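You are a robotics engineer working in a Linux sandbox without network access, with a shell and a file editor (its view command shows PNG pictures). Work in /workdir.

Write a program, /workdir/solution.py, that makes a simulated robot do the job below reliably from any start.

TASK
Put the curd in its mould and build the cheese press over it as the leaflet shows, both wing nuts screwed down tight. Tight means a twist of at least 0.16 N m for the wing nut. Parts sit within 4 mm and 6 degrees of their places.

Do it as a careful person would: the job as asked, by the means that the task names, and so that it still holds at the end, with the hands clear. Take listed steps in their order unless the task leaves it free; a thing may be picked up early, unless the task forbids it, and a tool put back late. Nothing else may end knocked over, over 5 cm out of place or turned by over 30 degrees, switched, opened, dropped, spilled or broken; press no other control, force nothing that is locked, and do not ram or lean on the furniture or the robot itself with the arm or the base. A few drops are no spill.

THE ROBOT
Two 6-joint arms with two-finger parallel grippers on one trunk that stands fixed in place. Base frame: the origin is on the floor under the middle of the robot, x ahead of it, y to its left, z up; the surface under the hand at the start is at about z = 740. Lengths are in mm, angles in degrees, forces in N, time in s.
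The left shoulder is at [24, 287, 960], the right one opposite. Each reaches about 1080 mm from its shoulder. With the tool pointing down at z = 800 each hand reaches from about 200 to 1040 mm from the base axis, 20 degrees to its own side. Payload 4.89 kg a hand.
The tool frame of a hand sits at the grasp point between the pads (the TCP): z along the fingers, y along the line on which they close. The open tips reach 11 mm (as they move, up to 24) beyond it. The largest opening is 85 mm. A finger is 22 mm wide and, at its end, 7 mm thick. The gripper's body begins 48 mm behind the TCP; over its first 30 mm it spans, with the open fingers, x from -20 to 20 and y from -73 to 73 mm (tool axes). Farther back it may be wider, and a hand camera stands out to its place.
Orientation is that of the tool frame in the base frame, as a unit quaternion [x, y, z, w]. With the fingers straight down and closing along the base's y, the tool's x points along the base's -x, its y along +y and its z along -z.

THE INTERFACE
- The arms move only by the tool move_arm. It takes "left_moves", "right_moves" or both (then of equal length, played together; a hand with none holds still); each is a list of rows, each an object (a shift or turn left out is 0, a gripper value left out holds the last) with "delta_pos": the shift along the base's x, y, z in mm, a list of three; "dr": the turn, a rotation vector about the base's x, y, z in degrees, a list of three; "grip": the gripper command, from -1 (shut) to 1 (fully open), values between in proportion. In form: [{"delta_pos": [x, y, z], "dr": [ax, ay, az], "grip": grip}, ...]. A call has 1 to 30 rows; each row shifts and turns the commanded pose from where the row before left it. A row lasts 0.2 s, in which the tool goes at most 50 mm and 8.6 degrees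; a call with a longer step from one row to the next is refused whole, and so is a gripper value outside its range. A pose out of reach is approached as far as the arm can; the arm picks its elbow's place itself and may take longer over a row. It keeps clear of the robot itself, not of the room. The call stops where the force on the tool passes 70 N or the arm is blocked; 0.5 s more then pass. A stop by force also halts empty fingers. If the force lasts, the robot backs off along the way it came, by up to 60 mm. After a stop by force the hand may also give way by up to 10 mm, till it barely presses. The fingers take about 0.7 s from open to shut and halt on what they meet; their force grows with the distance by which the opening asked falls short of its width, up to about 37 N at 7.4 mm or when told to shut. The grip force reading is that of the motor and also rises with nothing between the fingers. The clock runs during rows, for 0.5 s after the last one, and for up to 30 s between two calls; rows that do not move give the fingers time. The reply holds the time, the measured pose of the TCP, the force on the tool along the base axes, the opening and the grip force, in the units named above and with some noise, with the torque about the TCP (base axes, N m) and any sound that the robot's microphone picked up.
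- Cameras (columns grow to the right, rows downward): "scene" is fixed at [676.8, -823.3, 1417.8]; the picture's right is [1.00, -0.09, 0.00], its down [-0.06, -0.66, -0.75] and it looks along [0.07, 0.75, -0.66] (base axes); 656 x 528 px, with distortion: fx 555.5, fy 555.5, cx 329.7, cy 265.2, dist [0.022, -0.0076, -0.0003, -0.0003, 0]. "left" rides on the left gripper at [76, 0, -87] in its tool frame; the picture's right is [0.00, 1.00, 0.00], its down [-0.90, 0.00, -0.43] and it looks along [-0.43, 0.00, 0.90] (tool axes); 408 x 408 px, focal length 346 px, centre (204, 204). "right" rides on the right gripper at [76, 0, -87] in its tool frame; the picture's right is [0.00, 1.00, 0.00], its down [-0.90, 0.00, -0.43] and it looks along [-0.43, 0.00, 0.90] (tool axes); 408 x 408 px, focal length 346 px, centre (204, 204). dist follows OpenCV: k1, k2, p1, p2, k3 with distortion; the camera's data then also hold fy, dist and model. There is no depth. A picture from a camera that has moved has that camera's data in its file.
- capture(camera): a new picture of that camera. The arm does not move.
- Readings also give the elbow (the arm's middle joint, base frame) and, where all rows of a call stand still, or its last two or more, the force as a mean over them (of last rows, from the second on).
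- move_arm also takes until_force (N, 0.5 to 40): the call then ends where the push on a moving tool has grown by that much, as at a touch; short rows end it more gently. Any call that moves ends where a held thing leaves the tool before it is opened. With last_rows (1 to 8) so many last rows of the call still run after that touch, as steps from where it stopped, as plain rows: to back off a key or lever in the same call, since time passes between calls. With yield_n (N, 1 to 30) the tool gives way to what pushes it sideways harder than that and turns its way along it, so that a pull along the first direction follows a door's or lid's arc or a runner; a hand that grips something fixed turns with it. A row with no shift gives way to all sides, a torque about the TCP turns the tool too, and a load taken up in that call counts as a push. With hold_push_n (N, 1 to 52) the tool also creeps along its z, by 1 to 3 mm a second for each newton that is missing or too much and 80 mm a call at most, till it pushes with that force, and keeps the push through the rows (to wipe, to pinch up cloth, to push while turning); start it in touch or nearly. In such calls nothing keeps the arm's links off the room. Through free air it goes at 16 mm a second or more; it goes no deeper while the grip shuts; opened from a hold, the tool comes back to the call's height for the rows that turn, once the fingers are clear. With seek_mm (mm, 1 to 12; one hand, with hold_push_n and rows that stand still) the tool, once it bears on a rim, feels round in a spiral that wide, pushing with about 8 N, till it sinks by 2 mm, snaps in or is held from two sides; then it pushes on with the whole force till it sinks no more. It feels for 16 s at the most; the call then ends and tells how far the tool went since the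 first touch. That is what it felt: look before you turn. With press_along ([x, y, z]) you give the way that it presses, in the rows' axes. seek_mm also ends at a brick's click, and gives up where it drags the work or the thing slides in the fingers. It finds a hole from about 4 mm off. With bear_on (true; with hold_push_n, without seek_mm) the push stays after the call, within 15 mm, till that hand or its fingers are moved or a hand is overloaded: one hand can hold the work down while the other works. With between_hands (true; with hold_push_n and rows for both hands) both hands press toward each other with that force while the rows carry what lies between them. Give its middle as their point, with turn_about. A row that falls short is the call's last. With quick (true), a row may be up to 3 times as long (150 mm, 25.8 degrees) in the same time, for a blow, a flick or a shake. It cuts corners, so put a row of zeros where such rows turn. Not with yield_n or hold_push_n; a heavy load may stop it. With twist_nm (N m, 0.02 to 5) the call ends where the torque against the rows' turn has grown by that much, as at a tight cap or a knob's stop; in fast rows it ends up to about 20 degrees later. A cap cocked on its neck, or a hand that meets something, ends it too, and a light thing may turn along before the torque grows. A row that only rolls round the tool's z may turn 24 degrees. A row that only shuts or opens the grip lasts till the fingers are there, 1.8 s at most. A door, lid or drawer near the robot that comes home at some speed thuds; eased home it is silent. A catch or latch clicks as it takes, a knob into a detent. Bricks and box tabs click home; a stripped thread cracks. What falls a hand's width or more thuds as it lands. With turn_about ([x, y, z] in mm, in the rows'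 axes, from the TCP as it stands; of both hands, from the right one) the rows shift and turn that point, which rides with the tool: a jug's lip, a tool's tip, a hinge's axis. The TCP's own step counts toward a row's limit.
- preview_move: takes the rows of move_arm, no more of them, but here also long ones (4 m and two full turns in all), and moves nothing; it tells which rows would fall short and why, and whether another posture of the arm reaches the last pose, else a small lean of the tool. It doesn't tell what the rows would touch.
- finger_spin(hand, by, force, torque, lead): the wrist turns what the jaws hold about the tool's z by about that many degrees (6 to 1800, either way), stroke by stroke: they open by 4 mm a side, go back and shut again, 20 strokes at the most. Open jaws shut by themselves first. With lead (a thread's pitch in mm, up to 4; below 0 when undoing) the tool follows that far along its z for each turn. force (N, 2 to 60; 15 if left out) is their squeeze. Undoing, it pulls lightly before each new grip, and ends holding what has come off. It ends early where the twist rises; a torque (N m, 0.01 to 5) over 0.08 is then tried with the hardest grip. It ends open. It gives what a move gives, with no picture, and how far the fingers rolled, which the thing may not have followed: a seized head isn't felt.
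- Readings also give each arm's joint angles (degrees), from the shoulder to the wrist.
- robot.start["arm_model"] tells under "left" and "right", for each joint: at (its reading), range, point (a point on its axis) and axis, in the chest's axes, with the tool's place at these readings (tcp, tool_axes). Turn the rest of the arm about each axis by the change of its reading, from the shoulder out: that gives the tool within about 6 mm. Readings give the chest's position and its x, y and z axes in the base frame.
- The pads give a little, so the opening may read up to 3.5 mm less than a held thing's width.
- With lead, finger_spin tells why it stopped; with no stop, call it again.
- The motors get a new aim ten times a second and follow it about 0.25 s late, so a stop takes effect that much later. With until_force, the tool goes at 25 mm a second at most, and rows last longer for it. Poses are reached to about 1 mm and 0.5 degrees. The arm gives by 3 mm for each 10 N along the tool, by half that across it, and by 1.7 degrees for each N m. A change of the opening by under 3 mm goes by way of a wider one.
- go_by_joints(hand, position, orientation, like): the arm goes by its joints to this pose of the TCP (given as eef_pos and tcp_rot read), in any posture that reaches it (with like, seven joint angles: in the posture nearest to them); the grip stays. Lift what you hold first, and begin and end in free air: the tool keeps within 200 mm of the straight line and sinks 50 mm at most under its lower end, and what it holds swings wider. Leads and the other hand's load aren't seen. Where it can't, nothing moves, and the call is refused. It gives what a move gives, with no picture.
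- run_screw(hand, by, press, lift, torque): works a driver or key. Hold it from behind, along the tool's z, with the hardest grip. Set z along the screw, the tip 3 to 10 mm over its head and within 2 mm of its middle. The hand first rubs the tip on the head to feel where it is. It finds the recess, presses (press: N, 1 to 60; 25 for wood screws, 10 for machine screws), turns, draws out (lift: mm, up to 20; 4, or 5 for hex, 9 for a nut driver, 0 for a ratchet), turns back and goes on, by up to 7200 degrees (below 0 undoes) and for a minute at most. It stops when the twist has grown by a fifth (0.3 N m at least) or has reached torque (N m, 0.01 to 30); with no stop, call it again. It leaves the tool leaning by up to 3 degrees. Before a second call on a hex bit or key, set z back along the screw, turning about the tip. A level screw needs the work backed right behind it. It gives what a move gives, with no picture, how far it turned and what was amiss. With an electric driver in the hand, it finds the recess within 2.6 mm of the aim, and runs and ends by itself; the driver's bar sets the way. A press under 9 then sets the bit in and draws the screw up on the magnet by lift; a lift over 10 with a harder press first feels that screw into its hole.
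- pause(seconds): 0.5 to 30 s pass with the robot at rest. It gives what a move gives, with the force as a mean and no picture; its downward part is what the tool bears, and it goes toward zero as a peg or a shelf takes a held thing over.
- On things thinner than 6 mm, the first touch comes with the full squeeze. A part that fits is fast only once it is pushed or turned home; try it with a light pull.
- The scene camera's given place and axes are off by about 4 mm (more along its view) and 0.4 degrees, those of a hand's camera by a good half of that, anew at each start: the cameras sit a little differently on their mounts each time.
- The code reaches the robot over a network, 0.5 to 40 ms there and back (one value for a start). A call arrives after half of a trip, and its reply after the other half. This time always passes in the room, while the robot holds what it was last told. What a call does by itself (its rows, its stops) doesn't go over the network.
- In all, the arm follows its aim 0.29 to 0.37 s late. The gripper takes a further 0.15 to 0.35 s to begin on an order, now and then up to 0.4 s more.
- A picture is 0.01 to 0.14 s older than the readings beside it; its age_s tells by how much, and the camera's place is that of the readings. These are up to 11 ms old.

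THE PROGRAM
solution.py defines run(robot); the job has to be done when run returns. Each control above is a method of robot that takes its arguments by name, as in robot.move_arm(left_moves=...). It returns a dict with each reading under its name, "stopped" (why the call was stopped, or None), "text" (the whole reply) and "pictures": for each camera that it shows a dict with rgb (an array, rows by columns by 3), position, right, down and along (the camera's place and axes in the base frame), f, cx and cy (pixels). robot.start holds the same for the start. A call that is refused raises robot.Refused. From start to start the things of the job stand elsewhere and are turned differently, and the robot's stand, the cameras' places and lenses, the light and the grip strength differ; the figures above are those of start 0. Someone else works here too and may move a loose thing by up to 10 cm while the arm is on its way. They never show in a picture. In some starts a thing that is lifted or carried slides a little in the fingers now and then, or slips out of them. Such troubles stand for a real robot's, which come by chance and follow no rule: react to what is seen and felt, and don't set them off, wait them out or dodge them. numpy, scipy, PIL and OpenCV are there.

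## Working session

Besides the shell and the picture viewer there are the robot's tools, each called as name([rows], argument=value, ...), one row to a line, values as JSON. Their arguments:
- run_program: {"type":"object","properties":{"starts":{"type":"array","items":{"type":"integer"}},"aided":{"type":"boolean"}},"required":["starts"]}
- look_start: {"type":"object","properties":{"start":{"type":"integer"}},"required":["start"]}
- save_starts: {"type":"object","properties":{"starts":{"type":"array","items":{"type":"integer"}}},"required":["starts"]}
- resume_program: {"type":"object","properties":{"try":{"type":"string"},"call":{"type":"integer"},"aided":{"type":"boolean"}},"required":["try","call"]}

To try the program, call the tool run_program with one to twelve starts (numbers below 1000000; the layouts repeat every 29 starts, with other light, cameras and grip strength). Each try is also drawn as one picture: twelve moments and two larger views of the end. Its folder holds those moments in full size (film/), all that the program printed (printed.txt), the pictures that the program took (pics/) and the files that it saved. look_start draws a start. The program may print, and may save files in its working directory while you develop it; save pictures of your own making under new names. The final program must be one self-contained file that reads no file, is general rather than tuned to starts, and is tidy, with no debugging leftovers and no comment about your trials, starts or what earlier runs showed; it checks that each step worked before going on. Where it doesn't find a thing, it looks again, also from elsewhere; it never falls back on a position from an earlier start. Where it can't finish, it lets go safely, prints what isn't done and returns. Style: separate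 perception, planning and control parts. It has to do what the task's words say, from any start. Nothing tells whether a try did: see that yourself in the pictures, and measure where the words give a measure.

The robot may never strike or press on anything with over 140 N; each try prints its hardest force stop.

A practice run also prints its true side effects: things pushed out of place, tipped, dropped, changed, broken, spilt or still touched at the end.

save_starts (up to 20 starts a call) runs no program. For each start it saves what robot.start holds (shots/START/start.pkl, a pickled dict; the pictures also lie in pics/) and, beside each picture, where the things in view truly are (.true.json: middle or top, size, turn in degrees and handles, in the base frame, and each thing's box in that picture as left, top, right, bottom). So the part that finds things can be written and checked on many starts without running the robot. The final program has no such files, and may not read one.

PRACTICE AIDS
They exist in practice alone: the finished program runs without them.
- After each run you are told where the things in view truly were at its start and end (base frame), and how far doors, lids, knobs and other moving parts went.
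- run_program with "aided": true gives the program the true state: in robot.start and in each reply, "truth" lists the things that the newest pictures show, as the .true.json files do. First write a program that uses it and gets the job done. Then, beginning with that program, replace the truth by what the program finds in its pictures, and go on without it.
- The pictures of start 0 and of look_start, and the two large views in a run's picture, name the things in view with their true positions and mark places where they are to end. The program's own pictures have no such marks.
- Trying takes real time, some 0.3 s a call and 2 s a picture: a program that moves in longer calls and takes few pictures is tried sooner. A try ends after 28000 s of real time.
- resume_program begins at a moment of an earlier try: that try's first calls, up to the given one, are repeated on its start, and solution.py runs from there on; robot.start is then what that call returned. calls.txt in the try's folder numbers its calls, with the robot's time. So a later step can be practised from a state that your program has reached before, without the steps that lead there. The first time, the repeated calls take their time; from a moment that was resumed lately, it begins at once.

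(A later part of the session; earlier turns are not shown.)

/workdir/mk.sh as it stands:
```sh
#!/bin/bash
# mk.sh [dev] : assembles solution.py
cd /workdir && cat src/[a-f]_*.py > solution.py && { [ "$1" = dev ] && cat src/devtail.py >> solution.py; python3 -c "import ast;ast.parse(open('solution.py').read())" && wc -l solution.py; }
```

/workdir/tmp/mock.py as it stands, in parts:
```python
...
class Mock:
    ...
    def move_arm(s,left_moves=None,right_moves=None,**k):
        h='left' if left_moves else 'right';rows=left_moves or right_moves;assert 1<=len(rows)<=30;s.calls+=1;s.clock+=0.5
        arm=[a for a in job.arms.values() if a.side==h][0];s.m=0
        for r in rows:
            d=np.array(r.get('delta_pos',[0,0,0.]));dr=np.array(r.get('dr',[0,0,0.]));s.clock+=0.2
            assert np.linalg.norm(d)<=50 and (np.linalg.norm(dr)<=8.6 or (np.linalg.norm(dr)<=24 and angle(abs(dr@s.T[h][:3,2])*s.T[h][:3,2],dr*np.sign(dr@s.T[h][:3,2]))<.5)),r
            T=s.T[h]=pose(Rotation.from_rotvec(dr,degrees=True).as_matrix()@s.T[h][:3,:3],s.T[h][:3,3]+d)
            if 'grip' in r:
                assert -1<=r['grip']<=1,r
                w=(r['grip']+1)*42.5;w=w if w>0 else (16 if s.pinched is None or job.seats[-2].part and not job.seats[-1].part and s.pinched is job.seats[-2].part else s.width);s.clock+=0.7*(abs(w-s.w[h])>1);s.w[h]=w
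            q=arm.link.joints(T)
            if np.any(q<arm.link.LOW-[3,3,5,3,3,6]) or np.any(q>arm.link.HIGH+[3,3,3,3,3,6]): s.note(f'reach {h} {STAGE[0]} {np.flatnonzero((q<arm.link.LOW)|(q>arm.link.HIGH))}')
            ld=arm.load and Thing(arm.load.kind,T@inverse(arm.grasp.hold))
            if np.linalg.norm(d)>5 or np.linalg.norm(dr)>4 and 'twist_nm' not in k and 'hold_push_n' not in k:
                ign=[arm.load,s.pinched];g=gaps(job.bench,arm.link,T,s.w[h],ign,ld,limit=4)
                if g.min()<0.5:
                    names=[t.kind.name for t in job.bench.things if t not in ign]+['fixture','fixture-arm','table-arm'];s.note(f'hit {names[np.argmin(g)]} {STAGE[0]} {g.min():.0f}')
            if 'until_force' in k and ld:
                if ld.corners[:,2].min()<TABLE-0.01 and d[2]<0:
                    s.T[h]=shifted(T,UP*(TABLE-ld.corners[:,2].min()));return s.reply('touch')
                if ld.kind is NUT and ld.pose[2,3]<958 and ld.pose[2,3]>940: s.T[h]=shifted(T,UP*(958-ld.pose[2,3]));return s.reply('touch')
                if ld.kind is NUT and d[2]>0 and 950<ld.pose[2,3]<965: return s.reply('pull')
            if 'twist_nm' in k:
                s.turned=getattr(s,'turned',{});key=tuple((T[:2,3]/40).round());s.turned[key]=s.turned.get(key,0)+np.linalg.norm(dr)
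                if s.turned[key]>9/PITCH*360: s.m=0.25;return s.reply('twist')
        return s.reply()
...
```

```bash
cd /workdir && export OMP_NUM_THREADS=1 OPENBLAS_NUM_THREADS=1 && sed -i 's/s.m=0.25;return/s.m=0.3;return/' tmp/mock.py && (timeout 250 python3 tmp/mock.py 24 2 2>&1 | tail -8 & timeout 250 python3 tmp/mock.py 14 9 2>&1 | tail -8; wait); ./mk.sh dev
```

```text
24 cpu 16 sim 924 calls 437 pics 81 panL moulL curdL follL pushL barR spriR spriR barR washR washR nutL nutR OK []
2 cpu 19 sim 1045 calls 492 pics 99 panL moulL curdL follL pushL nutR >0 barR spriR spriR[g3.6] barR(t0,l10,w32) >0 barR washR washR nutR nutR(t0,l10,w16) >0 nutR OK []
14 cpu 25 sim 1160 calls 539 pics 110 baseL panL moulL curdL follL pushL barR >0 barL[g3.1] spriR spriR >0 spriL barR >0 barL washL washL nutL nutR(t0,l20,w42) >0 nutL OK []
9 cpu 20 sim 973 calls 457 pics 87 panL moulL curdL follL pushL barR spriL spriL(t89,l30,w18) >0 spriL barR washR washR nutR nutR OK []
2001 solution.py
```

run_program(starts=[2,3,5,8,9,12,14,15,17,20,22,25], aided=true)

```text
start 2: the program ran to its end; ended at 1601 s after 859 calls; force stops 0; side effects: none; picture: runs/019_start2/film.png
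truly, at the start (base frame, mm): press base middle [706.0, 71.0, 850.0], turned 142.0 degrees; whey pan middle [708.0, 294.0, 751.0], turned 74.0 degrees; cheese mould middle [936.0, 181.0, 777.0], turned -88.0 degrees; wrapped curd middle [623.0, 487.0, 767.0], turned -31.0 degrees; follower disc middle [857.0, 445.0, 756.0], turned -121.0 degrees; blue pusher middle [885.0, 548.0, 758.0], turned -156.0 degrees; press bar middle [794.0, -176.0, 748.0], turned -91.0 degrees; press spring middle [919.0, -141.0, 754.0], turned 0.0 degrees; thick washer middle [657.0, -161.0, 760.0], turned -108.0 degrees; press bar middle [905.0, -46.0, 748.0], turned 81.0 degrees; press spring middle [872.0, -220.0, 754.0], turned 135.0 degrees; thick washer middle [706.0, -177.0, 760.0], turned -108.0 degrees; wing nut middle [819.0, -273.0, 751.0], turned -73.0 degrees; wing nut middle [954.0, -101.0, 751.0], turned -167.0 degrees; peg board middle [681.0, -169.0, 752.0], turned -108.0 degrees; curd saucer middle [870.0, 310.0, 748.0], turned -90.0 degrees
truly, at the end (base frame, mm): press base middle [706.0, 70.0, 850.0], turned 142.0 degrees; whey pan middle [706.0, 71.0, 785.0], turned 17.0 degrees; cheese mould middle [705.0, 70.0, 815.0], turned -90.0 degrees; wrapped curd middle [704.0, 70.0, 809.0], turned -64.0 degrees; follower disc middle [704.0, 70.0, 852.0], turned -141.0 degrees; blue pusher middle [704.0, 71.0, 866.0], turned -178.0 degrees; press bar middle [706.0, 71.0, 892.0], turned 142.0 degrees; thick washer middle [767.0, 22.0, 946.0], turned -107.0 degrees; press bar middle [705.0, 70.0, 936.0], turned -38.0 degrees; thick washer middle [645.0, 117.0, 946.0], turned -36.0 degrees; wing nut middle [768.0, 21.0, 961.0], turned 169.0 degrees; wing nut middle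 [645.0, 118.0, 961.0], turned 10.0 degrees
The pan is off its place.
The washer has slipped from the fingers.
The washer did not sit right in the fingers.
A wing nut holds against 0.24 N m.
A wing nut holds against 0.24 N m.
A wing nut holds against 0.37 N m.
The press is built and tight.

start 3: the program ran to its end; ended at 1370 s after 746 calls; force stops 0; side effects: none; picture: runs/019_start3/film.png
truly, at the start (base frame, mm): press base middle [725.0, 48.0, 850.0], turned 0.0 degrees; whey pan middle [672.0, 268.0, 751.0], turned -107.0 degrees; cheese mould middle [744.0, 386.0, 777.0], turned -180.0 degrees; wrapped curd middle [871.0, -72.0, 767.0], turned -155.0 degrees; follower disc middle [894.0, 377.0, 756.0], turned -8.0 degrees; blue pusher middle [887.0, 541.0, 758.0], turned -31.0 degrees; press bar middle [819.0, -337.0, 748.0], turned 101.0 degrees; press spring middle [927.0, -296.0, 770.0], turned 52.0 degrees; thick washer middle [653.0, -267.0, 760.0], turned -61.0 degrees; press bar middle [919.0, -294.0, 748.0], turned -81.0 degrees; press spring middle [624.0, -55.0, 754.0], turned 124.0 degrees; thick washer middle [699.0, -241.0, 760.0], turned -61.0 degrees; wing nut middle [839.0, -264.0, 753.0], turned -175.0 degrees; wing nut middle [999.0, -177.0, 751.0], turned 113.0 degrees; peg board middle [676.0, -254.0, 752.0], turned -61.0 degrees
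truly, at the end (base frame, mm): press base middle [725.0, 48.0, 850.0], turned 0.0 degrees; whey pan middle [726.0, 48.0, 785.0], turned -124.0 degrees; cheese mould middle [725.0, 47.0, 815.0], turned 145.0 degrees; follower disc middle [724.0, 47.0, 852.0], turned -50.0 degrees; blue pusher middle [724.0, 47.0, 866.0], turned -85.0 degrees; press bar middle [725.0, 49.0, 892.0], turned 180.0 degrees; thick washer middle [803.0, 48.0, 946.0], turned -35.0 degrees; press bar middle [725.0, 49.0, 936.0], turned 0.0 degrees; thick washer middle [647.0, 48.0, 946.0], turned -16.0 degrees; wing nut middle [647.0, 48.0, 961.0], turned 11.0 degrees; wing nut middle [803.0, 48.0, 961.0], turned -43.0 degrees
The follower is no longer where it was.
A wing nut holds against 0.28 N m.
A wing nut holds against 0.23 N m.
A wing nut holds against 0.29 N m.
The press is built and tight.

start 5: the program ran to its end; ended at 1507 s after 837 calls; force stops 0; side effects: none; picture: runs/019_start5/film.png
truly, at the start (base frame, mm): press base middle [691.0, -71.0, 850.0], turned -12.0 degrees; whey pan middle [571.0, 279.0, 751.0], turned 55.0 degrees; cheese mould middle [752.0, 400.0, 777.0], turned -90.0 degrees; wrapped curd middle [797.0, 120.0, 767.0], turned -30.0 degrees; follower disc middle [613.0, 132.0, 756.0], turned -10.0 degrees; blue pusher middle [898.0, 452.0, 758.0], turned -39.0 degrees; press bar middle [770.0, -275.0, 748.0], turned -84.0 degrees; press spring middle [840.0, 37.0, 754.0], turned 77.0 degrees; thick washer middle [649.0, -270.0, 760.0], turned -90.0 degrees; press bar middle [858.0, -384.0, 748.0], turned -84.0 degrees; press spring middle [758.0, -402.0, 754.0], turned -151.0 degrees; thick washer middle [701.0,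 -270.0, 760.0], turned -90.0 degrees; wing nut middle [603.0, -235.0, 751.0], turned -101.0 degrees; wing nut middle [939.0, -109.0, 751.0], turned -135.0 degrees; peg board middle [675.0, -270.0, 752.0], turned -90.0 degrees; curd saucer middle [794.0, 209.0, 748.0], turned -116.0 degrees
truly, at the end (base frame, mm): press base middle [688.0, -75.0, 850.0], turned -14.0 degrees; whey pan middle [687.0, -75.0, 785.0], turned 27.0 degrees; cheese mould middle [686.0, -74.0, 815.0], turned -146.0 degrees; wrapped curd middle [685.0, -74.0, 809.0], turned -56.0 degrees; follower disc middle [687.0, -73.0, 852.0], turned -22.0 degrees; blue pusher middle [686.0, -73.0, 866.0], turned -90.0 degrees; press bar middle [687.0, -74.0, 936.0], turned 166.0 degrees; press spring middle [612.0, -56.0, 914.0], turned 67.0 degrees; thick washer middle [612.0, -56.0, 946.0], turned 8.0 degrees; press bar middle [687.0, -75.0, 892.0], turned -14.0 degrees; press spring middle [763.0, -95.0, 914.0], turned 164.0 degrees; thick washer middle [763.0, -94.0, 946.0], turned -55.0 degrees; wing nut middle [612.0, -56.0, 961.0], turned 121.0 degrees; wing nut middle [763.0, -95.0, 961.0], turned -11.0 degrees; peg board middle [675.0, -270.0, 752.0], turned -90.0 degrees
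The follower is not between the fingers.
The washer has slipped from the fingers.
The left arm has met something.
A wing nut holds against 0.26 N m.
A wing nut holds against 0.27 N m.
A wing nut holds against 0.31 N m.
The press is built and tight.

start 8: the program ran to its end; ended at 1310 s after 757 calls; force stops 0; side effects: none; picture: runs/019_start8/film.png
truly, at the start (base frame, mm): press base middle [681.0, 72.0, 850.0], turned -178.0 degrees; whey pan middle [547.0, 268.0, 751.0], turned -69.0 degrees; cheese mould middle [574.0, 406.0, 777.0], turned 60.0 degrees; wrapped curd middle [874.0, 74.0, 767.0], turned 3.0 degrees; follower disc middle [802.0, 476.0, 756.0], turned -108.0 degrees; blue pusher middle [629.0, 562.0, 758.0], turned 163.0 degrees; press bar middle [765.0, -272.0, 748.0], turned -101.0 degrees; press spring middle [533.0, -183.0, 754.0], turned -89.0 degrees; thick washer middle [599.0, -131.0, 760.0], turned -84.0 degrees; press bar middle [916.0, -236.0, 748.0], turned -141.0 degrees; press spring middle [782.0, -187.0, 770.0], turned 56.0 degrees; thick washer middle [651.0, -126.0, 760.0], turned -84.0 degrees; wing nut middle [823.0, -51.0, 751.0], turned 112.0 degrees; wing nut middle [938.0, -173.0, 752.0], turned 152.0 degrees; peg board middle [625.0, -128.0, 752.0], turned -84.0 degrees; curd saucer middle [770.0, 310.0, 748.0], turned -90.0 degrees
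truly, at the end (base frame, mm): press base middle [680.0, 74.0, 850.0], turned -177.0 degrees; whey pan middle [681.0, 73.0, 785.0], turned -104.0 degrees; cheese mould middle [679.0, 74.0, 815.0], turned 26.0 degrees; follower disc middle [678.0, 75.0, 852.0], turned -149.0 degrees; blue pusher middle [679.0, 75.0, 866.0], turned 102.0 degrees; press bar middle [680.0, 74.0, 892.0], turned -177.0 degrees; press spring middle [601.0, 69.0, 914.0], turned -79.0 degrees; thick washer middle [601.0, 70.0, 946.0], turned -74.0 degrees; press bar middle [680.0, 74.0, 936.0], turned -177.0 degrees; press spring middle [757.0, 77.0, 914.0], turned 44.0 degrees; thick washer middle [757.0, 78.0, 946.0], turned -63.0 degrees; wing nut middle [758.0, 77.0, 961.0], turned 5.0 degrees; wing nut middle [602.0, 70.0, 961.0], turned -161.0 degrees
A wing nut holds against 0.27 N m.
A wing nut holds against 0.29 N m.
A wing nut holds against 0.27 N m.
The press is built and tight.

start 9: the program ran to its end; ended at 1257 s after 720 calls; force stops 0; side effects: none; picture: runs/019_start9/film.png
truly, at the start (base frame, mm): press base middle [689.0, 85.0, 850.0], turned -7.0 degrees; whey pan middle [634.0, 336.0, 751.0], turned -88.0 degrees; cheese mould middle [586.0, 223.0, 777.0], turned 163.0 degrees; wrapped curd middle [881.0, 92.0, 767.0], turned -126.0 degrees; follower disc middle [834.0, 482.0, 756.0], turned -138.0 degrees; blue pusher middle [650.0, 594.0, 758.0], turned 40.0 degrees; press bar middle [775.0, -206.0, 748.0], turned -97.0 degrees; press spring middle [550.0, -21.0, 754.0], turned -61.0 degrees; thick washer middle [632.0, -152.0, 760.0], turned -98.0 degrees; press bar middle [845.0, -115.0, 748.0], turned -91.0 degrees;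 press spring middle [725.0, -243.0, 748.0], turned -95.0 degrees; thick washer middle [684.0, -159.0, 760.0], turned -98.0 degrees; wing nut middle [911.0, -111.0, 751.0], turned 52.0 degrees; wing nut middle [613.0, -39.0, 751.0], turned 157.0 degrees; peg board middle [658.0, -156.0, 752.0], turned -98.0 degrees
truly, at the end (base frame, mm): press base middle [689.0, 84.0, 850.0], turned -8.0 degrees; whey pan middle [689.0, 84.0, 785.0], turned -115.0 degrees; cheese mould middle [688.0, 86.0, 815.0], turned 132.0 degrees; follower disc middle [687.0, 86.0, 852.0], turned 167.0 degrees; blue pusher middle [688.0, 87.0, 866.0], turned -26.0 degrees; press bar middle [689.0, 84.0, 892.0], turned 172.0 degrees; press spring middle [766.0, 72.0, 914.0], turned -51.0 degrees; thick washer middle [766.0, 73.0, 946.0], turned -85.0 degrees; press bar middle [689.0, 83.0, 936.0], turned 171.0 degrees; press spring middle [612.0, 95.0, 914.0], turned -32.0 degrees; thick washer middle [612.0, 96.0, 946.0], turned -70.0 degrees; wing nut middle [766.0, 73.0, 961.0], turned 162.0 degrees; wing nut middle [612.0, 95.0, 961.0], turned 108.0 degrees
A wing nut holds against 0.26 N m.
A wing nut holds against 0.24 N m.
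A wing nut holds against 0.31 N m.
The press is built and tight.

start 12: the program ran to its end; ended at 922 s after 596 calls; force stops 0; side effects: press follower is still touched; picture: runs/019_start12/film.png
truly, at the start (base frame, mm): press base middle [656.0, 43.0, 850.0], turned -131.0 degrees; whey pan middle [638.0, 255.0, 751.0], turned 92.0 degrees; cheese mould middle [593.0, 458.0, 777.0], turned 164.0 degrees; wrapped curd middle [927.0, 43.0, 767.0], turned 45.0 degrees; follower disc middle [809.0, 408.0, 756.0], turned -13.0 degrees; blue pusher middle [599.0, 369.0, 758.0], turned -16.0 degrees; press bar middle [647.0, -354.0, 748.0], turned -5.0 degrees; press spring middle [851.0, 43.0, 754.0], turned 126.0 degrees; thick washer middle [644.0, -201.0, 760.0], turned -100.0 degrees; press bar middle [932.0, -314.0, 748.0], turned -105.0 degrees; press spring middle [844.0, -165.0, 754.0], turned -158.0 degrees; thick washer middle [695.0, -209.0, 760.0], turned -100.0 degrees; wing nut middle [798.0, -201.0, 751.0], turned 127.0 degrees; wing nut middle [591.0, -261.0, 751.0], turned 12.0 degrees; peg board middle [669.0, -205.0, 752.0], turned -100.0 degrees
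truly, at the end (base frame, mm): press base middle [656.0, 43.0, 850.0], turned -131.0 degrees; whey pan middle [657.0, 42.0, 785.0], turned 106.0 degrees; cheese mould middle [657.0, 43.0, 815.0], turned 142.0 degrees; wrapped curd middle [657.0, 41.0, 809.0], turned 52.0 degrees; follower disc middle [448.0, 480.0, 1044.0], turned -102.0 degrees; blue pusher middle [599.0, 369.0, 758.0], turned -16.0 degrees; press bar middle [647.0, -354.0, 748.0], turned -5.0 degrees; press spring middle [851.0, 43.0, 754.0], turned 126.0 degrees; thick washer middle [644.0, -201.0, 760.0], turned -100.0 degrees; press bar middle [932.0, -314.0, 748.0], turned -105.0 degrees; press spring middle [844.0, -165.0, 754.0], turned -158.0 degrees; thick washer middle [695.0, -209.0, 760.0], turned -100.0 degrees; wing nut middle [798.0, -201.0, 751.0], turned 127.0 degrees; wing nut middle [591.0, -261.0, 751.0], turned 12.0 degrees
The follower would not go into its place.
The follower would not go into its place.
The follower would not go into its place.
The follower would not go into its place.
The follower would not go into its place.
The job has to stop: there is no room to put the follower down.
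While clearing the hands: there is no room to put the follower down.
Not done: fitting a follower, fitting a pusher, fitting a bar, fitting a spring, fitting a spring, fitting a bar, fitting a washer, fitting a washer, fitting a wing nut, fitting a wing nut, tightening a wing nut, tightening a wing nut.

start 14: the program ran to its end; ended at 1815 s after 997 calls; force stops 0; side effects: none; picture: runs/019_start14/film.png
truly, at the start (base frame, mm): press base middle [852.0, 127.0, 850.0], turned -167.0 degrees; whey pan middle [736.0, 287.0, 751.0], turned -176.0 degrees; cheese mould middle [753.0, 472.0, 777.0], turned 175.0 degrees; wrapped curd middle [870.0, 263.0, 767.0], turned -70.0 degrees; follower disc middle [717.0, 573.0, 756.0], turned 156.0 degrees; blue pusher middle [935.0, 485.0, 758.0], turned 119.0 degrees; press bar middle [856.0, -86.0, 748.0], turned -86.0 degrees; press spring middle [727.0, -262.0, 754.0], turned 5.0 degrees; thick washer middle [730.0, -93.0, 760.0], turned -93.0 degrees; press bar middle [958.0, -190.0, 748.0], turned 80.0 degrees; press spring middle [875.0, -240.0, 754.0], turned -173.0 degrees; thick washer middle [782.0, -96.0, 760.0], turned -93.0 degrees; wing nut middle [659.0, -172.0, 751.0], turned 106.0 degrees; wing nut middle [973.0, -37.0, 751.0], turned -34.0 degrees; peg board middle [756.0, -94.0, 752.0], turned -93.0 degrees
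truly, at the end (base frame, mm): press base middle [783.0, 107.0, 850.0], turned -178.0 degrees; whey pan middle [782.0, 107.0, 785.0], turned 177.0 degrees; cheese mould middle [783.0, 106.0, 815.0], turned 130.0 degrees; follower disc middle [783.0, 106.0, 852.0], turned 97.0 degrees; blue pusher middle [783.0, 105.0, 866.0], turned 82.0 degrees; press bar middle [783.0, 106.0, 936.0], turned -178.0 degrees; thick washer middle [705.0, 105.0, 946.0], turned -58.0 degrees; press bar middle [783.0, 106.0, 892.0], turned 2.0 degrees; thick washer middle [861.0, 110.0, 946.0], turned -81.0 degrees; wing nut middle [705.0, 104.0, 961.0], turned 64.0 degrees; wing nut middle [860.0, 110.0, 961.0], turned -129.0 degrees
A wing nut holds against 0.30 N m.
A wing nut holds against 0.27 N m.
A wing nut holds against 0.30 N m.
The press is built and tight.

start 15: the program ran to its end; ended at 1781 s after 963 calls; force stops 0; side effects: none; picture: runs/019_start15/film.png
truly, at the start (base frame, mm): press base middle [750.0, -77.0, 850.0], turned -110.0 degrees; whey pan middle [576.0, 88.0, 751.0], turned 13.0 degrees; cheese mould middle [665.0, 396.0, 777.0], turned 109.0 degrees; wrapped curd middle [945.0, -4.0, 767.0], turned -18.0 degrees; follower disc middle [685.0, 135.0, 756.0], turned -176.0 degrees; blue pusher middle [814.0, 341.0, 758.0], turned -104.0 degrees; press bar middle [810.0, -357.0, 748.0], turned 90.0 degrees; press spring middle [590.0, -133.0, 754.0], turned -107.0 degrees; thick washer middle [658.0, -373.0, 760.0], turned -86.0 degrees; press bar middle [922.0, -192.0, 748.0], turned 110.0 degrees; press spring middle [586.0, -261.0, 754.0], turned 119.0 degrees; thick washer middle [710.0, -369.0, 760.0], turned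 -86.0 degrees; wing nut middle [852.0, -434.0, 751.0], turned 10.0 degrees; wing nut middle [798.0, -360.0, 767.0], turned -13.0 degrees; peg board middle [684.0, -371.0, 752.0], turned -86.0 degrees; curd saucer middle [820.0, 160.0, 748.0], turned -90.0 degrees
truly, at the end (base frame, mm): press base middle [765.0, -35.0, 850.0], turned -110.0 degrees; whey pan middle [765.0, -36.0, 785.0], turned -2.0 degrees; cheese mould middle [764.0, -34.0, 815.0], turned 49.0 degrees; follower disc middle [763.0, -35.0, 852.0], turned 170.0 degrees; blue pusher middle [762.0, -35.0, 866.0], turned -155.0 degrees; press bar middle [766.0, -36.0, 936.0], turned -110.0 degrees; thick washer middle [739.0, -109.0, 946.0], turned -51.0 degrees; press bar middle [765.0, -36.0, 892.0], turned -110.0 degrees; thick washer middle [791.0, 38.0, 946.0], turned 39.0 degrees; wing nut middle [739.0, -109.0, 961.0], turned 165.0 degrees; wing nut middle [791.0, 38.0, 961.0], turned 11.0 degrees; peg board middle [684.0, -371.0, 752.0], turned -86.0 degrees
The wing nut has shifted in the fingers.
The base is no longer where it was.
A wing nut holds against 0.28 N m.
A wing nut holds against 0.31 N m.
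A wing nut holds against 0.25 N m.
The press is built and tight.

start 17: the program ran to its end; ended at 1716 s after 924 calls; force stops 0; side effects: none; picture: runs/019_start17/film.png
truly, at the start (base frame, mm): press base middle [833.0, 129.0, 850.0], turned -118.0 degrees; whey pan middle [616.0, 408.0, 751.0], turned 157.0 degrees; cheese mould middle [658.0, 568.0, 777.0], turned 35.0 degrees; wrapped curd middle [651.0, 235.0, 767.0], turned 27.0 degrees; follower disc middle [851.0, 559.0, 756.0], turned 112.0 degrees; blue pusher middle [759.0, 399.0, 758.0], turned 59.0 degrees; press bar middle [867.0, -279.0, 748.0], turned 34.0 degrees; press spring middle [813.0, -116.0, 754.0], turned -170.0 degrees; thick washer middle [738.0, -166.0, 760.0], turned -66.0 degrees; press bar middle [907.0, -113.0, 748.0], turned 75.0 degrees; press spring middle [675.0, 55.0, 754.0], turned 71.0 degrees; thick washer middle [785.0, -144.0, 760.0], turned -66.0 degrees; wing nut middle [933.0, -147.0, 752.0], turned -17.0 degrees; wing nut middle [826.0, -253.0, 752.0], turned 107.0 degrees; curd saucer middle [870.0, 360.0, 748.0], turned -90.0 degrees; peg board middle [762.0, -155.0, 752.0], turned -66.0 degrees
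truly, at the end (base frame, mm): press base middle [833.0, 129.0, 850.0], turned -118.0 degrees; whey pan middle [834.0, 128.0, 785.0], turned 142.0 degrees; cheese mould middle [833.0, 128.0, 815.0], turned 5.0 degrees; follower disc middle [834.0, 129.0, 852.0], turned 83.0 degrees; blue pusher middle [833.0, 130.0, 866.0], turned 46.0 degrees; press bar middle [833.0, 128.0, 892.0], turned -119.0 degrees; press spring middle [870.0, 198.0, 914.0], turned -164.0 degrees; thick washer middle [795.0, 61.0, 946.0], turned -96.0 degrees; press bar middle [833.0, 130.0, 936.0], turned 62.0 degrees; press spring middle [796.0, 61.0, 914.0], turned 72.0 degrees; thick washer middle [870.0, 198.0, 946.0], turned -35.0 degrees; wing nut middle [796.0, 60.0, 961.0], turned 136.0 degrees; wing nut middle [870.0, 198.0, 961.0], turned -31.0 degrees
The follower would not go into its place.
The bar has slipped from the fingers.
A wing nut holds against 0.27 N m.
A wing nut holds against 0.26 N m.
A wing nut holds against 0.26 N m.
The press is built and tight.

start 20: the program ran to its end; ended at 1270 s after 733 calls; force stops 0; side effects: none; picture: runs/019_start20/film.png
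truly, at the start (base frame, mm): press base middle [635.0, -76.0, 850.0], turned -2.0 degrees; whey pan middle [629.0, 166.0, 751.0], turned -89.0 degrees; cheese mould middle [714.0, 283.0, 777.0], turned -23.0 degrees; wrapped curd middle [511.0, 102.0, 767.0], turned 114.0 degrees; follower disc middle [722.0, 406.0, 756.0], turned -177.0 degrees; blue pusher middle [530.0, 258.0, 758.0], turned 78.0 degrees; press bar middle [753.0, -351.0, 748.0], turned -86.0 degrees; press spring middle [699.0, -295.0, 754.0], turned 53.0 degrees; thick washer middle [594.0, -305.0, 760.0], turned -90.0 degrees; press bar middle [869.0, -235.0, 748.0], turned -86.0 degrees; press spring middle [922.0, -281.0, 748.0], turned -85.0 degrees; thick washer middle [646.0, -305.0, 760.0], turned -90.0 degrees; wing nut middle [547.0, -461.0, 751.0], turned -12.0 degrees; wing nut middle [528.0, -315.0, 751.0], turned -31.0 degrees; peg board middle [620.0, -305.0, 752.0], turned -90.0 degrees; curd saucer middle [770.0, 160.0, 748.0], turned -90.0 degrees
truly, at the end (base frame, mm): press base middle [635.0, -75.0, 850.0], turned -3.0 degrees; whey pan middle [634.0, -75.0, 785.0], turned -111.0 degrees; cheese mould middle [634.0, -75.0, 815.0], turned -51.0 degrees; follower disc middle [634.0, -75.0, 852.0], turned 134.0 degrees; blue pusher middle [633.0, -75.0, 866.0], turned 44.0 degrees; press bar middle [635.0, -75.0, 892.0], turned -3.0 degrees; thick washer middle [557.0, -72.0, 946.0], turned -61.0 degrees; press bar middle [636.0, -75.0, 936.0], turned 177.0 degrees; thick washer middle [713.0, -80.0, 946.0], turned -59.0 degrees; wing nut middle [557.0, -71.0, 961.0], turned 171.0 degrees; wing nut middle [713.0, -80.0, 961.0], turned 172.0 degrees; peg board middle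 [620.0, -305.0, 752.0], turned -90.0 degrees
A wing nut holds against 0.27 N m.
A wing nut holds against 0.26 N m.
A wing nut holds against 0.30 N m.
The press is built and tight.

start 22: the program ran to its end; ended at 1291 s after 707 calls; force stops 0; side effects: none; picture: runs/019_start22/film.png
truly, at the start (base frame, mm): press base middle [723.0, -17.0, 850.0], turned -2.0 degrees; whey pan middle [626.0, 270.0, 751.0], turned 55.0 degrees; cheese mould middle [633.0, 114.0, 777.0], turned -134.0 degrees; wrapped curd middle [802.0, 464.0, 767.0], turned -95.0 degrees; follower disc middle [785.0, 140.0, 756.0], turned 35.0 degrees; blue pusher middle [635.0, 401.0, 758.0], turned 131.0 degrees; press bar middle [779.0, -209.0, 748.0], turned -100.0 degrees; press spring middle [559.0, -261.0, 754.0], turned 29.0 degrees; thick washer middle [649.0, -220.0, 760.0], turned -90.0 degrees; press bar middle [925.0, -271.0, 748.0], turned 128.0 degrees; press spring middle [577.0, 14.0, 754.0], turned 154.0 degrees; thick washer middle [701.0, -220.0, 760.0], turned -90.0 degrees; wing nut middle [675.0, -346.0, 748.0], turned 8.0 degrees; wing nut middle [594.0, -151.0, 751.0], turned -44.0 degrees; peg board middle [675.0, -220.0, 752.0], turned -90.0 degrees; curd saucer middle [820.0, 260.0, 748.0], turned -90.0 degrees
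truly, at the end (base frame, mm): press base middle [723.0, -18.0, 850.0], turned -2.0 degrees; whey pan middle [723.0, -18.0, 785.0], turned 15.0 degrees; cheese mould middle [722.0, -18.0, 815.0], turned -155.0 degrees; follower disc middle [722.0, -18.0, 852.0], turned 15.0 degrees; blue pusher middle [722.0, -18.0, 866.0], turned 93.0 degrees; press bar middle [723.0, -18.0, 892.0], turned 177.0 degrees; thick washer middle [801.0, -22.0, 946.0], turned -89.0 degrees; press bar middle [723.0, -17.0, 936.0], turned 178.0 degrees; thick washer middle [645.0, -15.0, 946.0], turned -81.0 degrees; wing nut middle [801.0, -21.0, 961.0], turned 160.0 degrees; wing nut middle [645.0, -15.0, 961.0], turned 168.0 degrees
A wing nut holds against 0.25 N m.
A wing nut holds against 0.25 N m.
A wing nut holds against 0.40 N m.
The press is built and tight.

start 25: the program ran to its end; ended at 1225 s after 664 calls; force stops 0; side effects: none; picture: runs/019_start25/film.png
truly, at the start (base frame, mm): press base middle [777.0, 60.0, 850.0], turned 114.0 degrees; whey pan middle [595.0, 282.0, 751.0], turned 174.0 degrees; cheese mould middle [722.0, 389.0, 777.0], turned 7.0 degrees; wrapped curd middle [882.0, 249.0, 767.0], turned 62.0 degrees; follower disc middle [841.0, 435.0, 756.0], turned -142.0 degrees; blue pusher middle [610.0, 395.0, 758.0], turned -62.0 degrees; press bar middle [864.0, -225.0, 748.0], turned 100.0 degrees; press spring middle [728.0, -240.0, 754.0], turned -65.0 degrees; thick washer middle [599.0, -220.0, 760.0], turned -90.0 degrees; press bar middle [770.0, -209.0, 748.0], turned -86.0 degrees; press spring middle [634.0, -107.0, 754.0], turned -145.0 degrees; thick washer middle [651.0, -220.0, 760.0], turned -90.0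 degrees; wing nut middle [591.0, -360.0, 751.0], turned -27.0 degrees; wing nut middle [546.0, -188.0, 751.0], turned 154.0 degrees; peg board middle [625.0, -220.0, 752.0], turned -90.0 degrees; curd saucer middle [770.0, 260.0, 748.0], turned -90.0 degrees
truly, at the end (base frame, mm): press base middle [777.0, 60.0, 850.0], turned 114.0 degrees; whey pan middle [778.0, 60.0, 785.0], turned 132.0 degrees; cheese mould middle [776.0, 59.0, 815.0], turned -11.0 degrees; follower disc middle [776.0, 59.0, 852.0], turned -166.0 degrees; blue pusher middle [776.0, 59.0, 866.0], turned -90.0 degrees; press bar middle [777.0, 60.0, 936.0], turned -65.0 degrees; press spring middle [808.0, -12.0, 914.0], turned -53.0 degrees; press bar middle [777.0, 60.0, 892.0], turned 114.0 degrees; thick washer middle [809.0, -12.0, 946.0], turned -92.0 degrees; wing nut middle [809.0, -11.0, 961.0], turned 162.0 degrees; peg board middle [625.0, -220.0, 752.0], turned -90.0 degrees
A wing nut holds against 0.25 N m.
A wing nut holds against 0.25 N m.
A wing nut holds against 0.24 N m.
The press is built and tight.
```

```bash
cd /workdir; cat lg.sh f.sh; grep -n -E "> (fill|put_on|set_down|lower)|##" runs/019_start12/log.txt | head -60
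```

```text
#!/bin/bash
# lg.sh DIR FROM TO : log lines in a time range
awk -v a=$2 -v b=$3 '$1+0>=a && $1+0<=b' /workdir/runs/$1/log.txt | sed 's/STOP stopped in row/STOP/; s/: the force on the tool changed.*//; s/  */ /g; s/\[ /[/g' | cut -c1-${4:-200}
#!/bin/bash
sed 's/STOP stopped in row/STOP/; s/: the force on the tool changed.*//; s/: the torque grew.*//; s/  */ /g; s/\[ /[/g; s/{.twist_nm.: \([0-9.]*\)}/TW/; s/{.until_force.: \([0-9.]*\)}/UF\1/; s/ (left hand)\| (right hand)//; s/ a0.0 / /; s/refit\(_held\)\? [0-9.]*s/refit\1/' | cut -c1-${1:-160}
93: 189.9 c87 > fill pan
112: 218.9 c104 > put_on  pan
119: 227.5 c109 > lower  pan 
128: 234.8 c116 ## The pan is in its place.
129: 234.8 c116 > fill mould
141: 250.5 c126 > put_on  mould
150: 263.0 c133 > lower  mould 
166: 277.0 c147 ## The mould is in its place.
167: 277.0 c147 > fill curd
183: 306.1 c160 > set_down  
199: 334.6 c177 > fill curd
211: 352.1 c187 > put_on  curd
218: 359.0 c191 > lower  curd 
228: 367.5 c199 ## The curd is in its place.
229: 367.5 c199 > fill follower
243: 391.4 c211 > put_on  follower
257: 406.6 c222 > lower  follower 
263: 414.3 c229 > put_on  follower
270: 419.4 c233 > lower  follower 
276: 427.0 c240 > put_on  follower
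285: 433.8 c246 > lower  follower 
291: 441.5 c253 > put_on  follower
301: 449.0 c260 > lower  follower 
307: 456.6 c267 ## The follower would not go into its place.
309: 459.7 c269 > set_down  
325: 490.2 c286 > fill follower
338: 509.3 c297 > put_on  follower
346: 517.5 c302 > lower  follower 
352: 525.2 c309 > put_on  follower
359: 530.3 c313 > lower  follower 
365: 538.0 c320 > put_on  follower
372: 543.1 c324 > lower  follower 
378: 550.8 c331 > put_on  follower
386: 556.7 c336 > lower  follower 
392: 564.4 c343 ## The follower would not go into its place.
394: 567.4 c345 > set_down  
410: 599.6 c362 > fill follower
423: 619.0 c373 > put_on  follower
430: 626.1 c377 > lower  follower 
436: 633.8 c384 > put_on  follower
450: 644.7 c395 > lower  follower 
456: 652.4 c402 > put_on  follower
465: 659.2 c408 > lower  follower 
471: 666.9 c415 > put_on  follower
478: 671.8 c419 > lower  follower 
484: 679.5 c426 ## The follower would not go into its place.
486: 682.5 c428 > set_down  
502: 714.4 c445 > fill follower
514: 732.3 c455 > put_on  follower
522: 740.3 c460 > lower  follower 
528: 748.0 c467 > put_on  follower
537: 754.6 c473 > lower  follower 
543: 762.4 c480 > put_on  follower
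557: 774.1 c491 > lower  follower 
563: 782.7 c498 > put_on  follower
571: 788.6 c503 > lower  follower 
577: 796.3 c510 ## The follower would not go into its place.
579: 799.4 c512 > set_down  
595: 831.0 c529 > fill follower
608: 850.5 c540 > put_on  follower
```

```bash
cd /workdir && python3 tmp/sum.py 019 | cut -c1-400
```

```text
start12 922s SiSiSiSi | pan p | moul p | curd Di | curd p | foll pppp <457 follower would not go into its place> Di | foll pppp <564 follower would not go into its place> Di | foll pppp <680 follower would not go into its place> Di | foll pppp <796 follower would not go into its place> Di | foll pppp <910 follower would not go into its place> <913 job has to stop: there is no room to put t> <916 W
start14 1814s SiSiSiSi base base base | pan pi | moul p | curd p | foll p | push p | bar DiSi | bar pk | spri pk | spri Di | spri ppp | bar DiSi | bar Di | bar p | wash pk | wash pk | nut p | nut Di | nut p T <1709 0.30 N m> <1772 0.27 N m> <1807 0.30 N m> <1814 press is built and tight>
start15 1781s SiSiSiSi | pan p | moul p | curd Di | curd p | foll p | push p | bar pp | spri p | spri pk | nut Di | bar pk | wash p | wash pk | nut p | nut ppp <1051 wing nut has shifted in the fingers> Di | nut Di | nut Di | nut p <1264 base is no longer where it was> Di | nut p T <1680 0.28 N m> <1741 0.31 N m> <1773 0.25 N m> <1781 press is built and tight>
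start17 1716s SiSiSiSi | pan p | moul p | curd p | foll pppp <372 follower would not go into its place> Di | foll pp | push p | bar DiSi | bar pk | spri p | spri Di | spri p | nut Di | bar Di | bar p <931 bar has slipped from the fingers> Si | bar p | wash pk | wash Di | wash p | nut p | nut Di | nut p T <1637 0.27 N m> <1675 0.26 N m> <1708 0.26 N m> <1716 press is built and tight>
start2 1601s SiSiSiSi | pan pi <254 pan is off its place> | pan Di | pan p | moul p | curd p | foll p | push p | nut Di | bar pk | spri p | spri p | bar Di | bar pk | wash p [812 SOUND] <813 washer has slipped from the fingers> Si | wash pk | wash <932 washer did not sit right in the fingers> Si | wash p | nut p | nut Di | nut p T <1523 0.24 N m> <1565 0.24 N m> <1593 0.37 N m> <1601 press is buil
start20 1270s SiSiSiSi | pan p | moul p | curd p | foll p | push p | bar pp | spri p | spri Di | spri p | bar p | wash pk | wash p | nut p | nut p T <1188 0.27 N m> <1230 0.26 N m> <1261 0.30 N m> <1270 press is built and tight>
start22 1291s SiiSiWiSiSi | pan p | moul p | curd p | foll p | push p | bar p | spri p | spri p | bar p | wash pk | wash p | nut p | nut Di | nut p T <1209 0.25 N m> <1244 0.25 N m> <1283 0.40 N m> <1291 press is built and tight>
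start25 1225s SiSiSiSi | pan p | moul p | curd p | foll p | push p | bar p | spri p | spri p | bar p | wash pk | wash p | nut p | nut p T <1138 0.25 N m> <1191 0.25 N m> <1216 0.24 N m> <1225 press is built and tight>
start3 1370s SiSiSiSi | pan p | moul p | curd p | foll <304 follower is no longer where it was> Si | foll p | push p | nut Di | bar p | spri pp | spri Di | spri p | bar p | wash p | wash pk | nut p | nut Di | nut p T <1299 0.28 N m> <1336 0.23 N m> <1362 0.29 N m> <1370 press is built and tight>
start5 1507s SiSiSiSi | pan p | moul p | curd p | foll <321 follower is not between the fingers> Si | foll p | push p | bar pp | spri p | spri p | bar p | wash p <650 washer has slipped from the fingers> Sii | wash pk | wash pk | nut Di | nut p | nut [998 BLOCK] <998 left arm has met something> | nut Di | nut p T <1413 0.26 N m> <1460 0.27 N m> <1499 0.31 N m> <1507 press is built and tight>
start8 1310s SiSiSiSi | pan p | moul p | curd p | foll p | push p | spri Di | bar pk | spri p | spri p | nut Di | bar p | wash pk | wash pk | nut p | nut p T <1236 0.27 N m> <1278 0.29 N m> <1303 0.27 N m> <1310 press is built and tight>
start9 1257s SiSiSiSi | pan p | moul p | curd p | foll p | push p | bar ppp | spri p | spri Di | spri pk | bar p | wash pk | wash p | nut p | nut p T <1164 0.26 N m> <1221 0.24 N m> <1249 0.31 N m> <1257 press is built and tight>
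```

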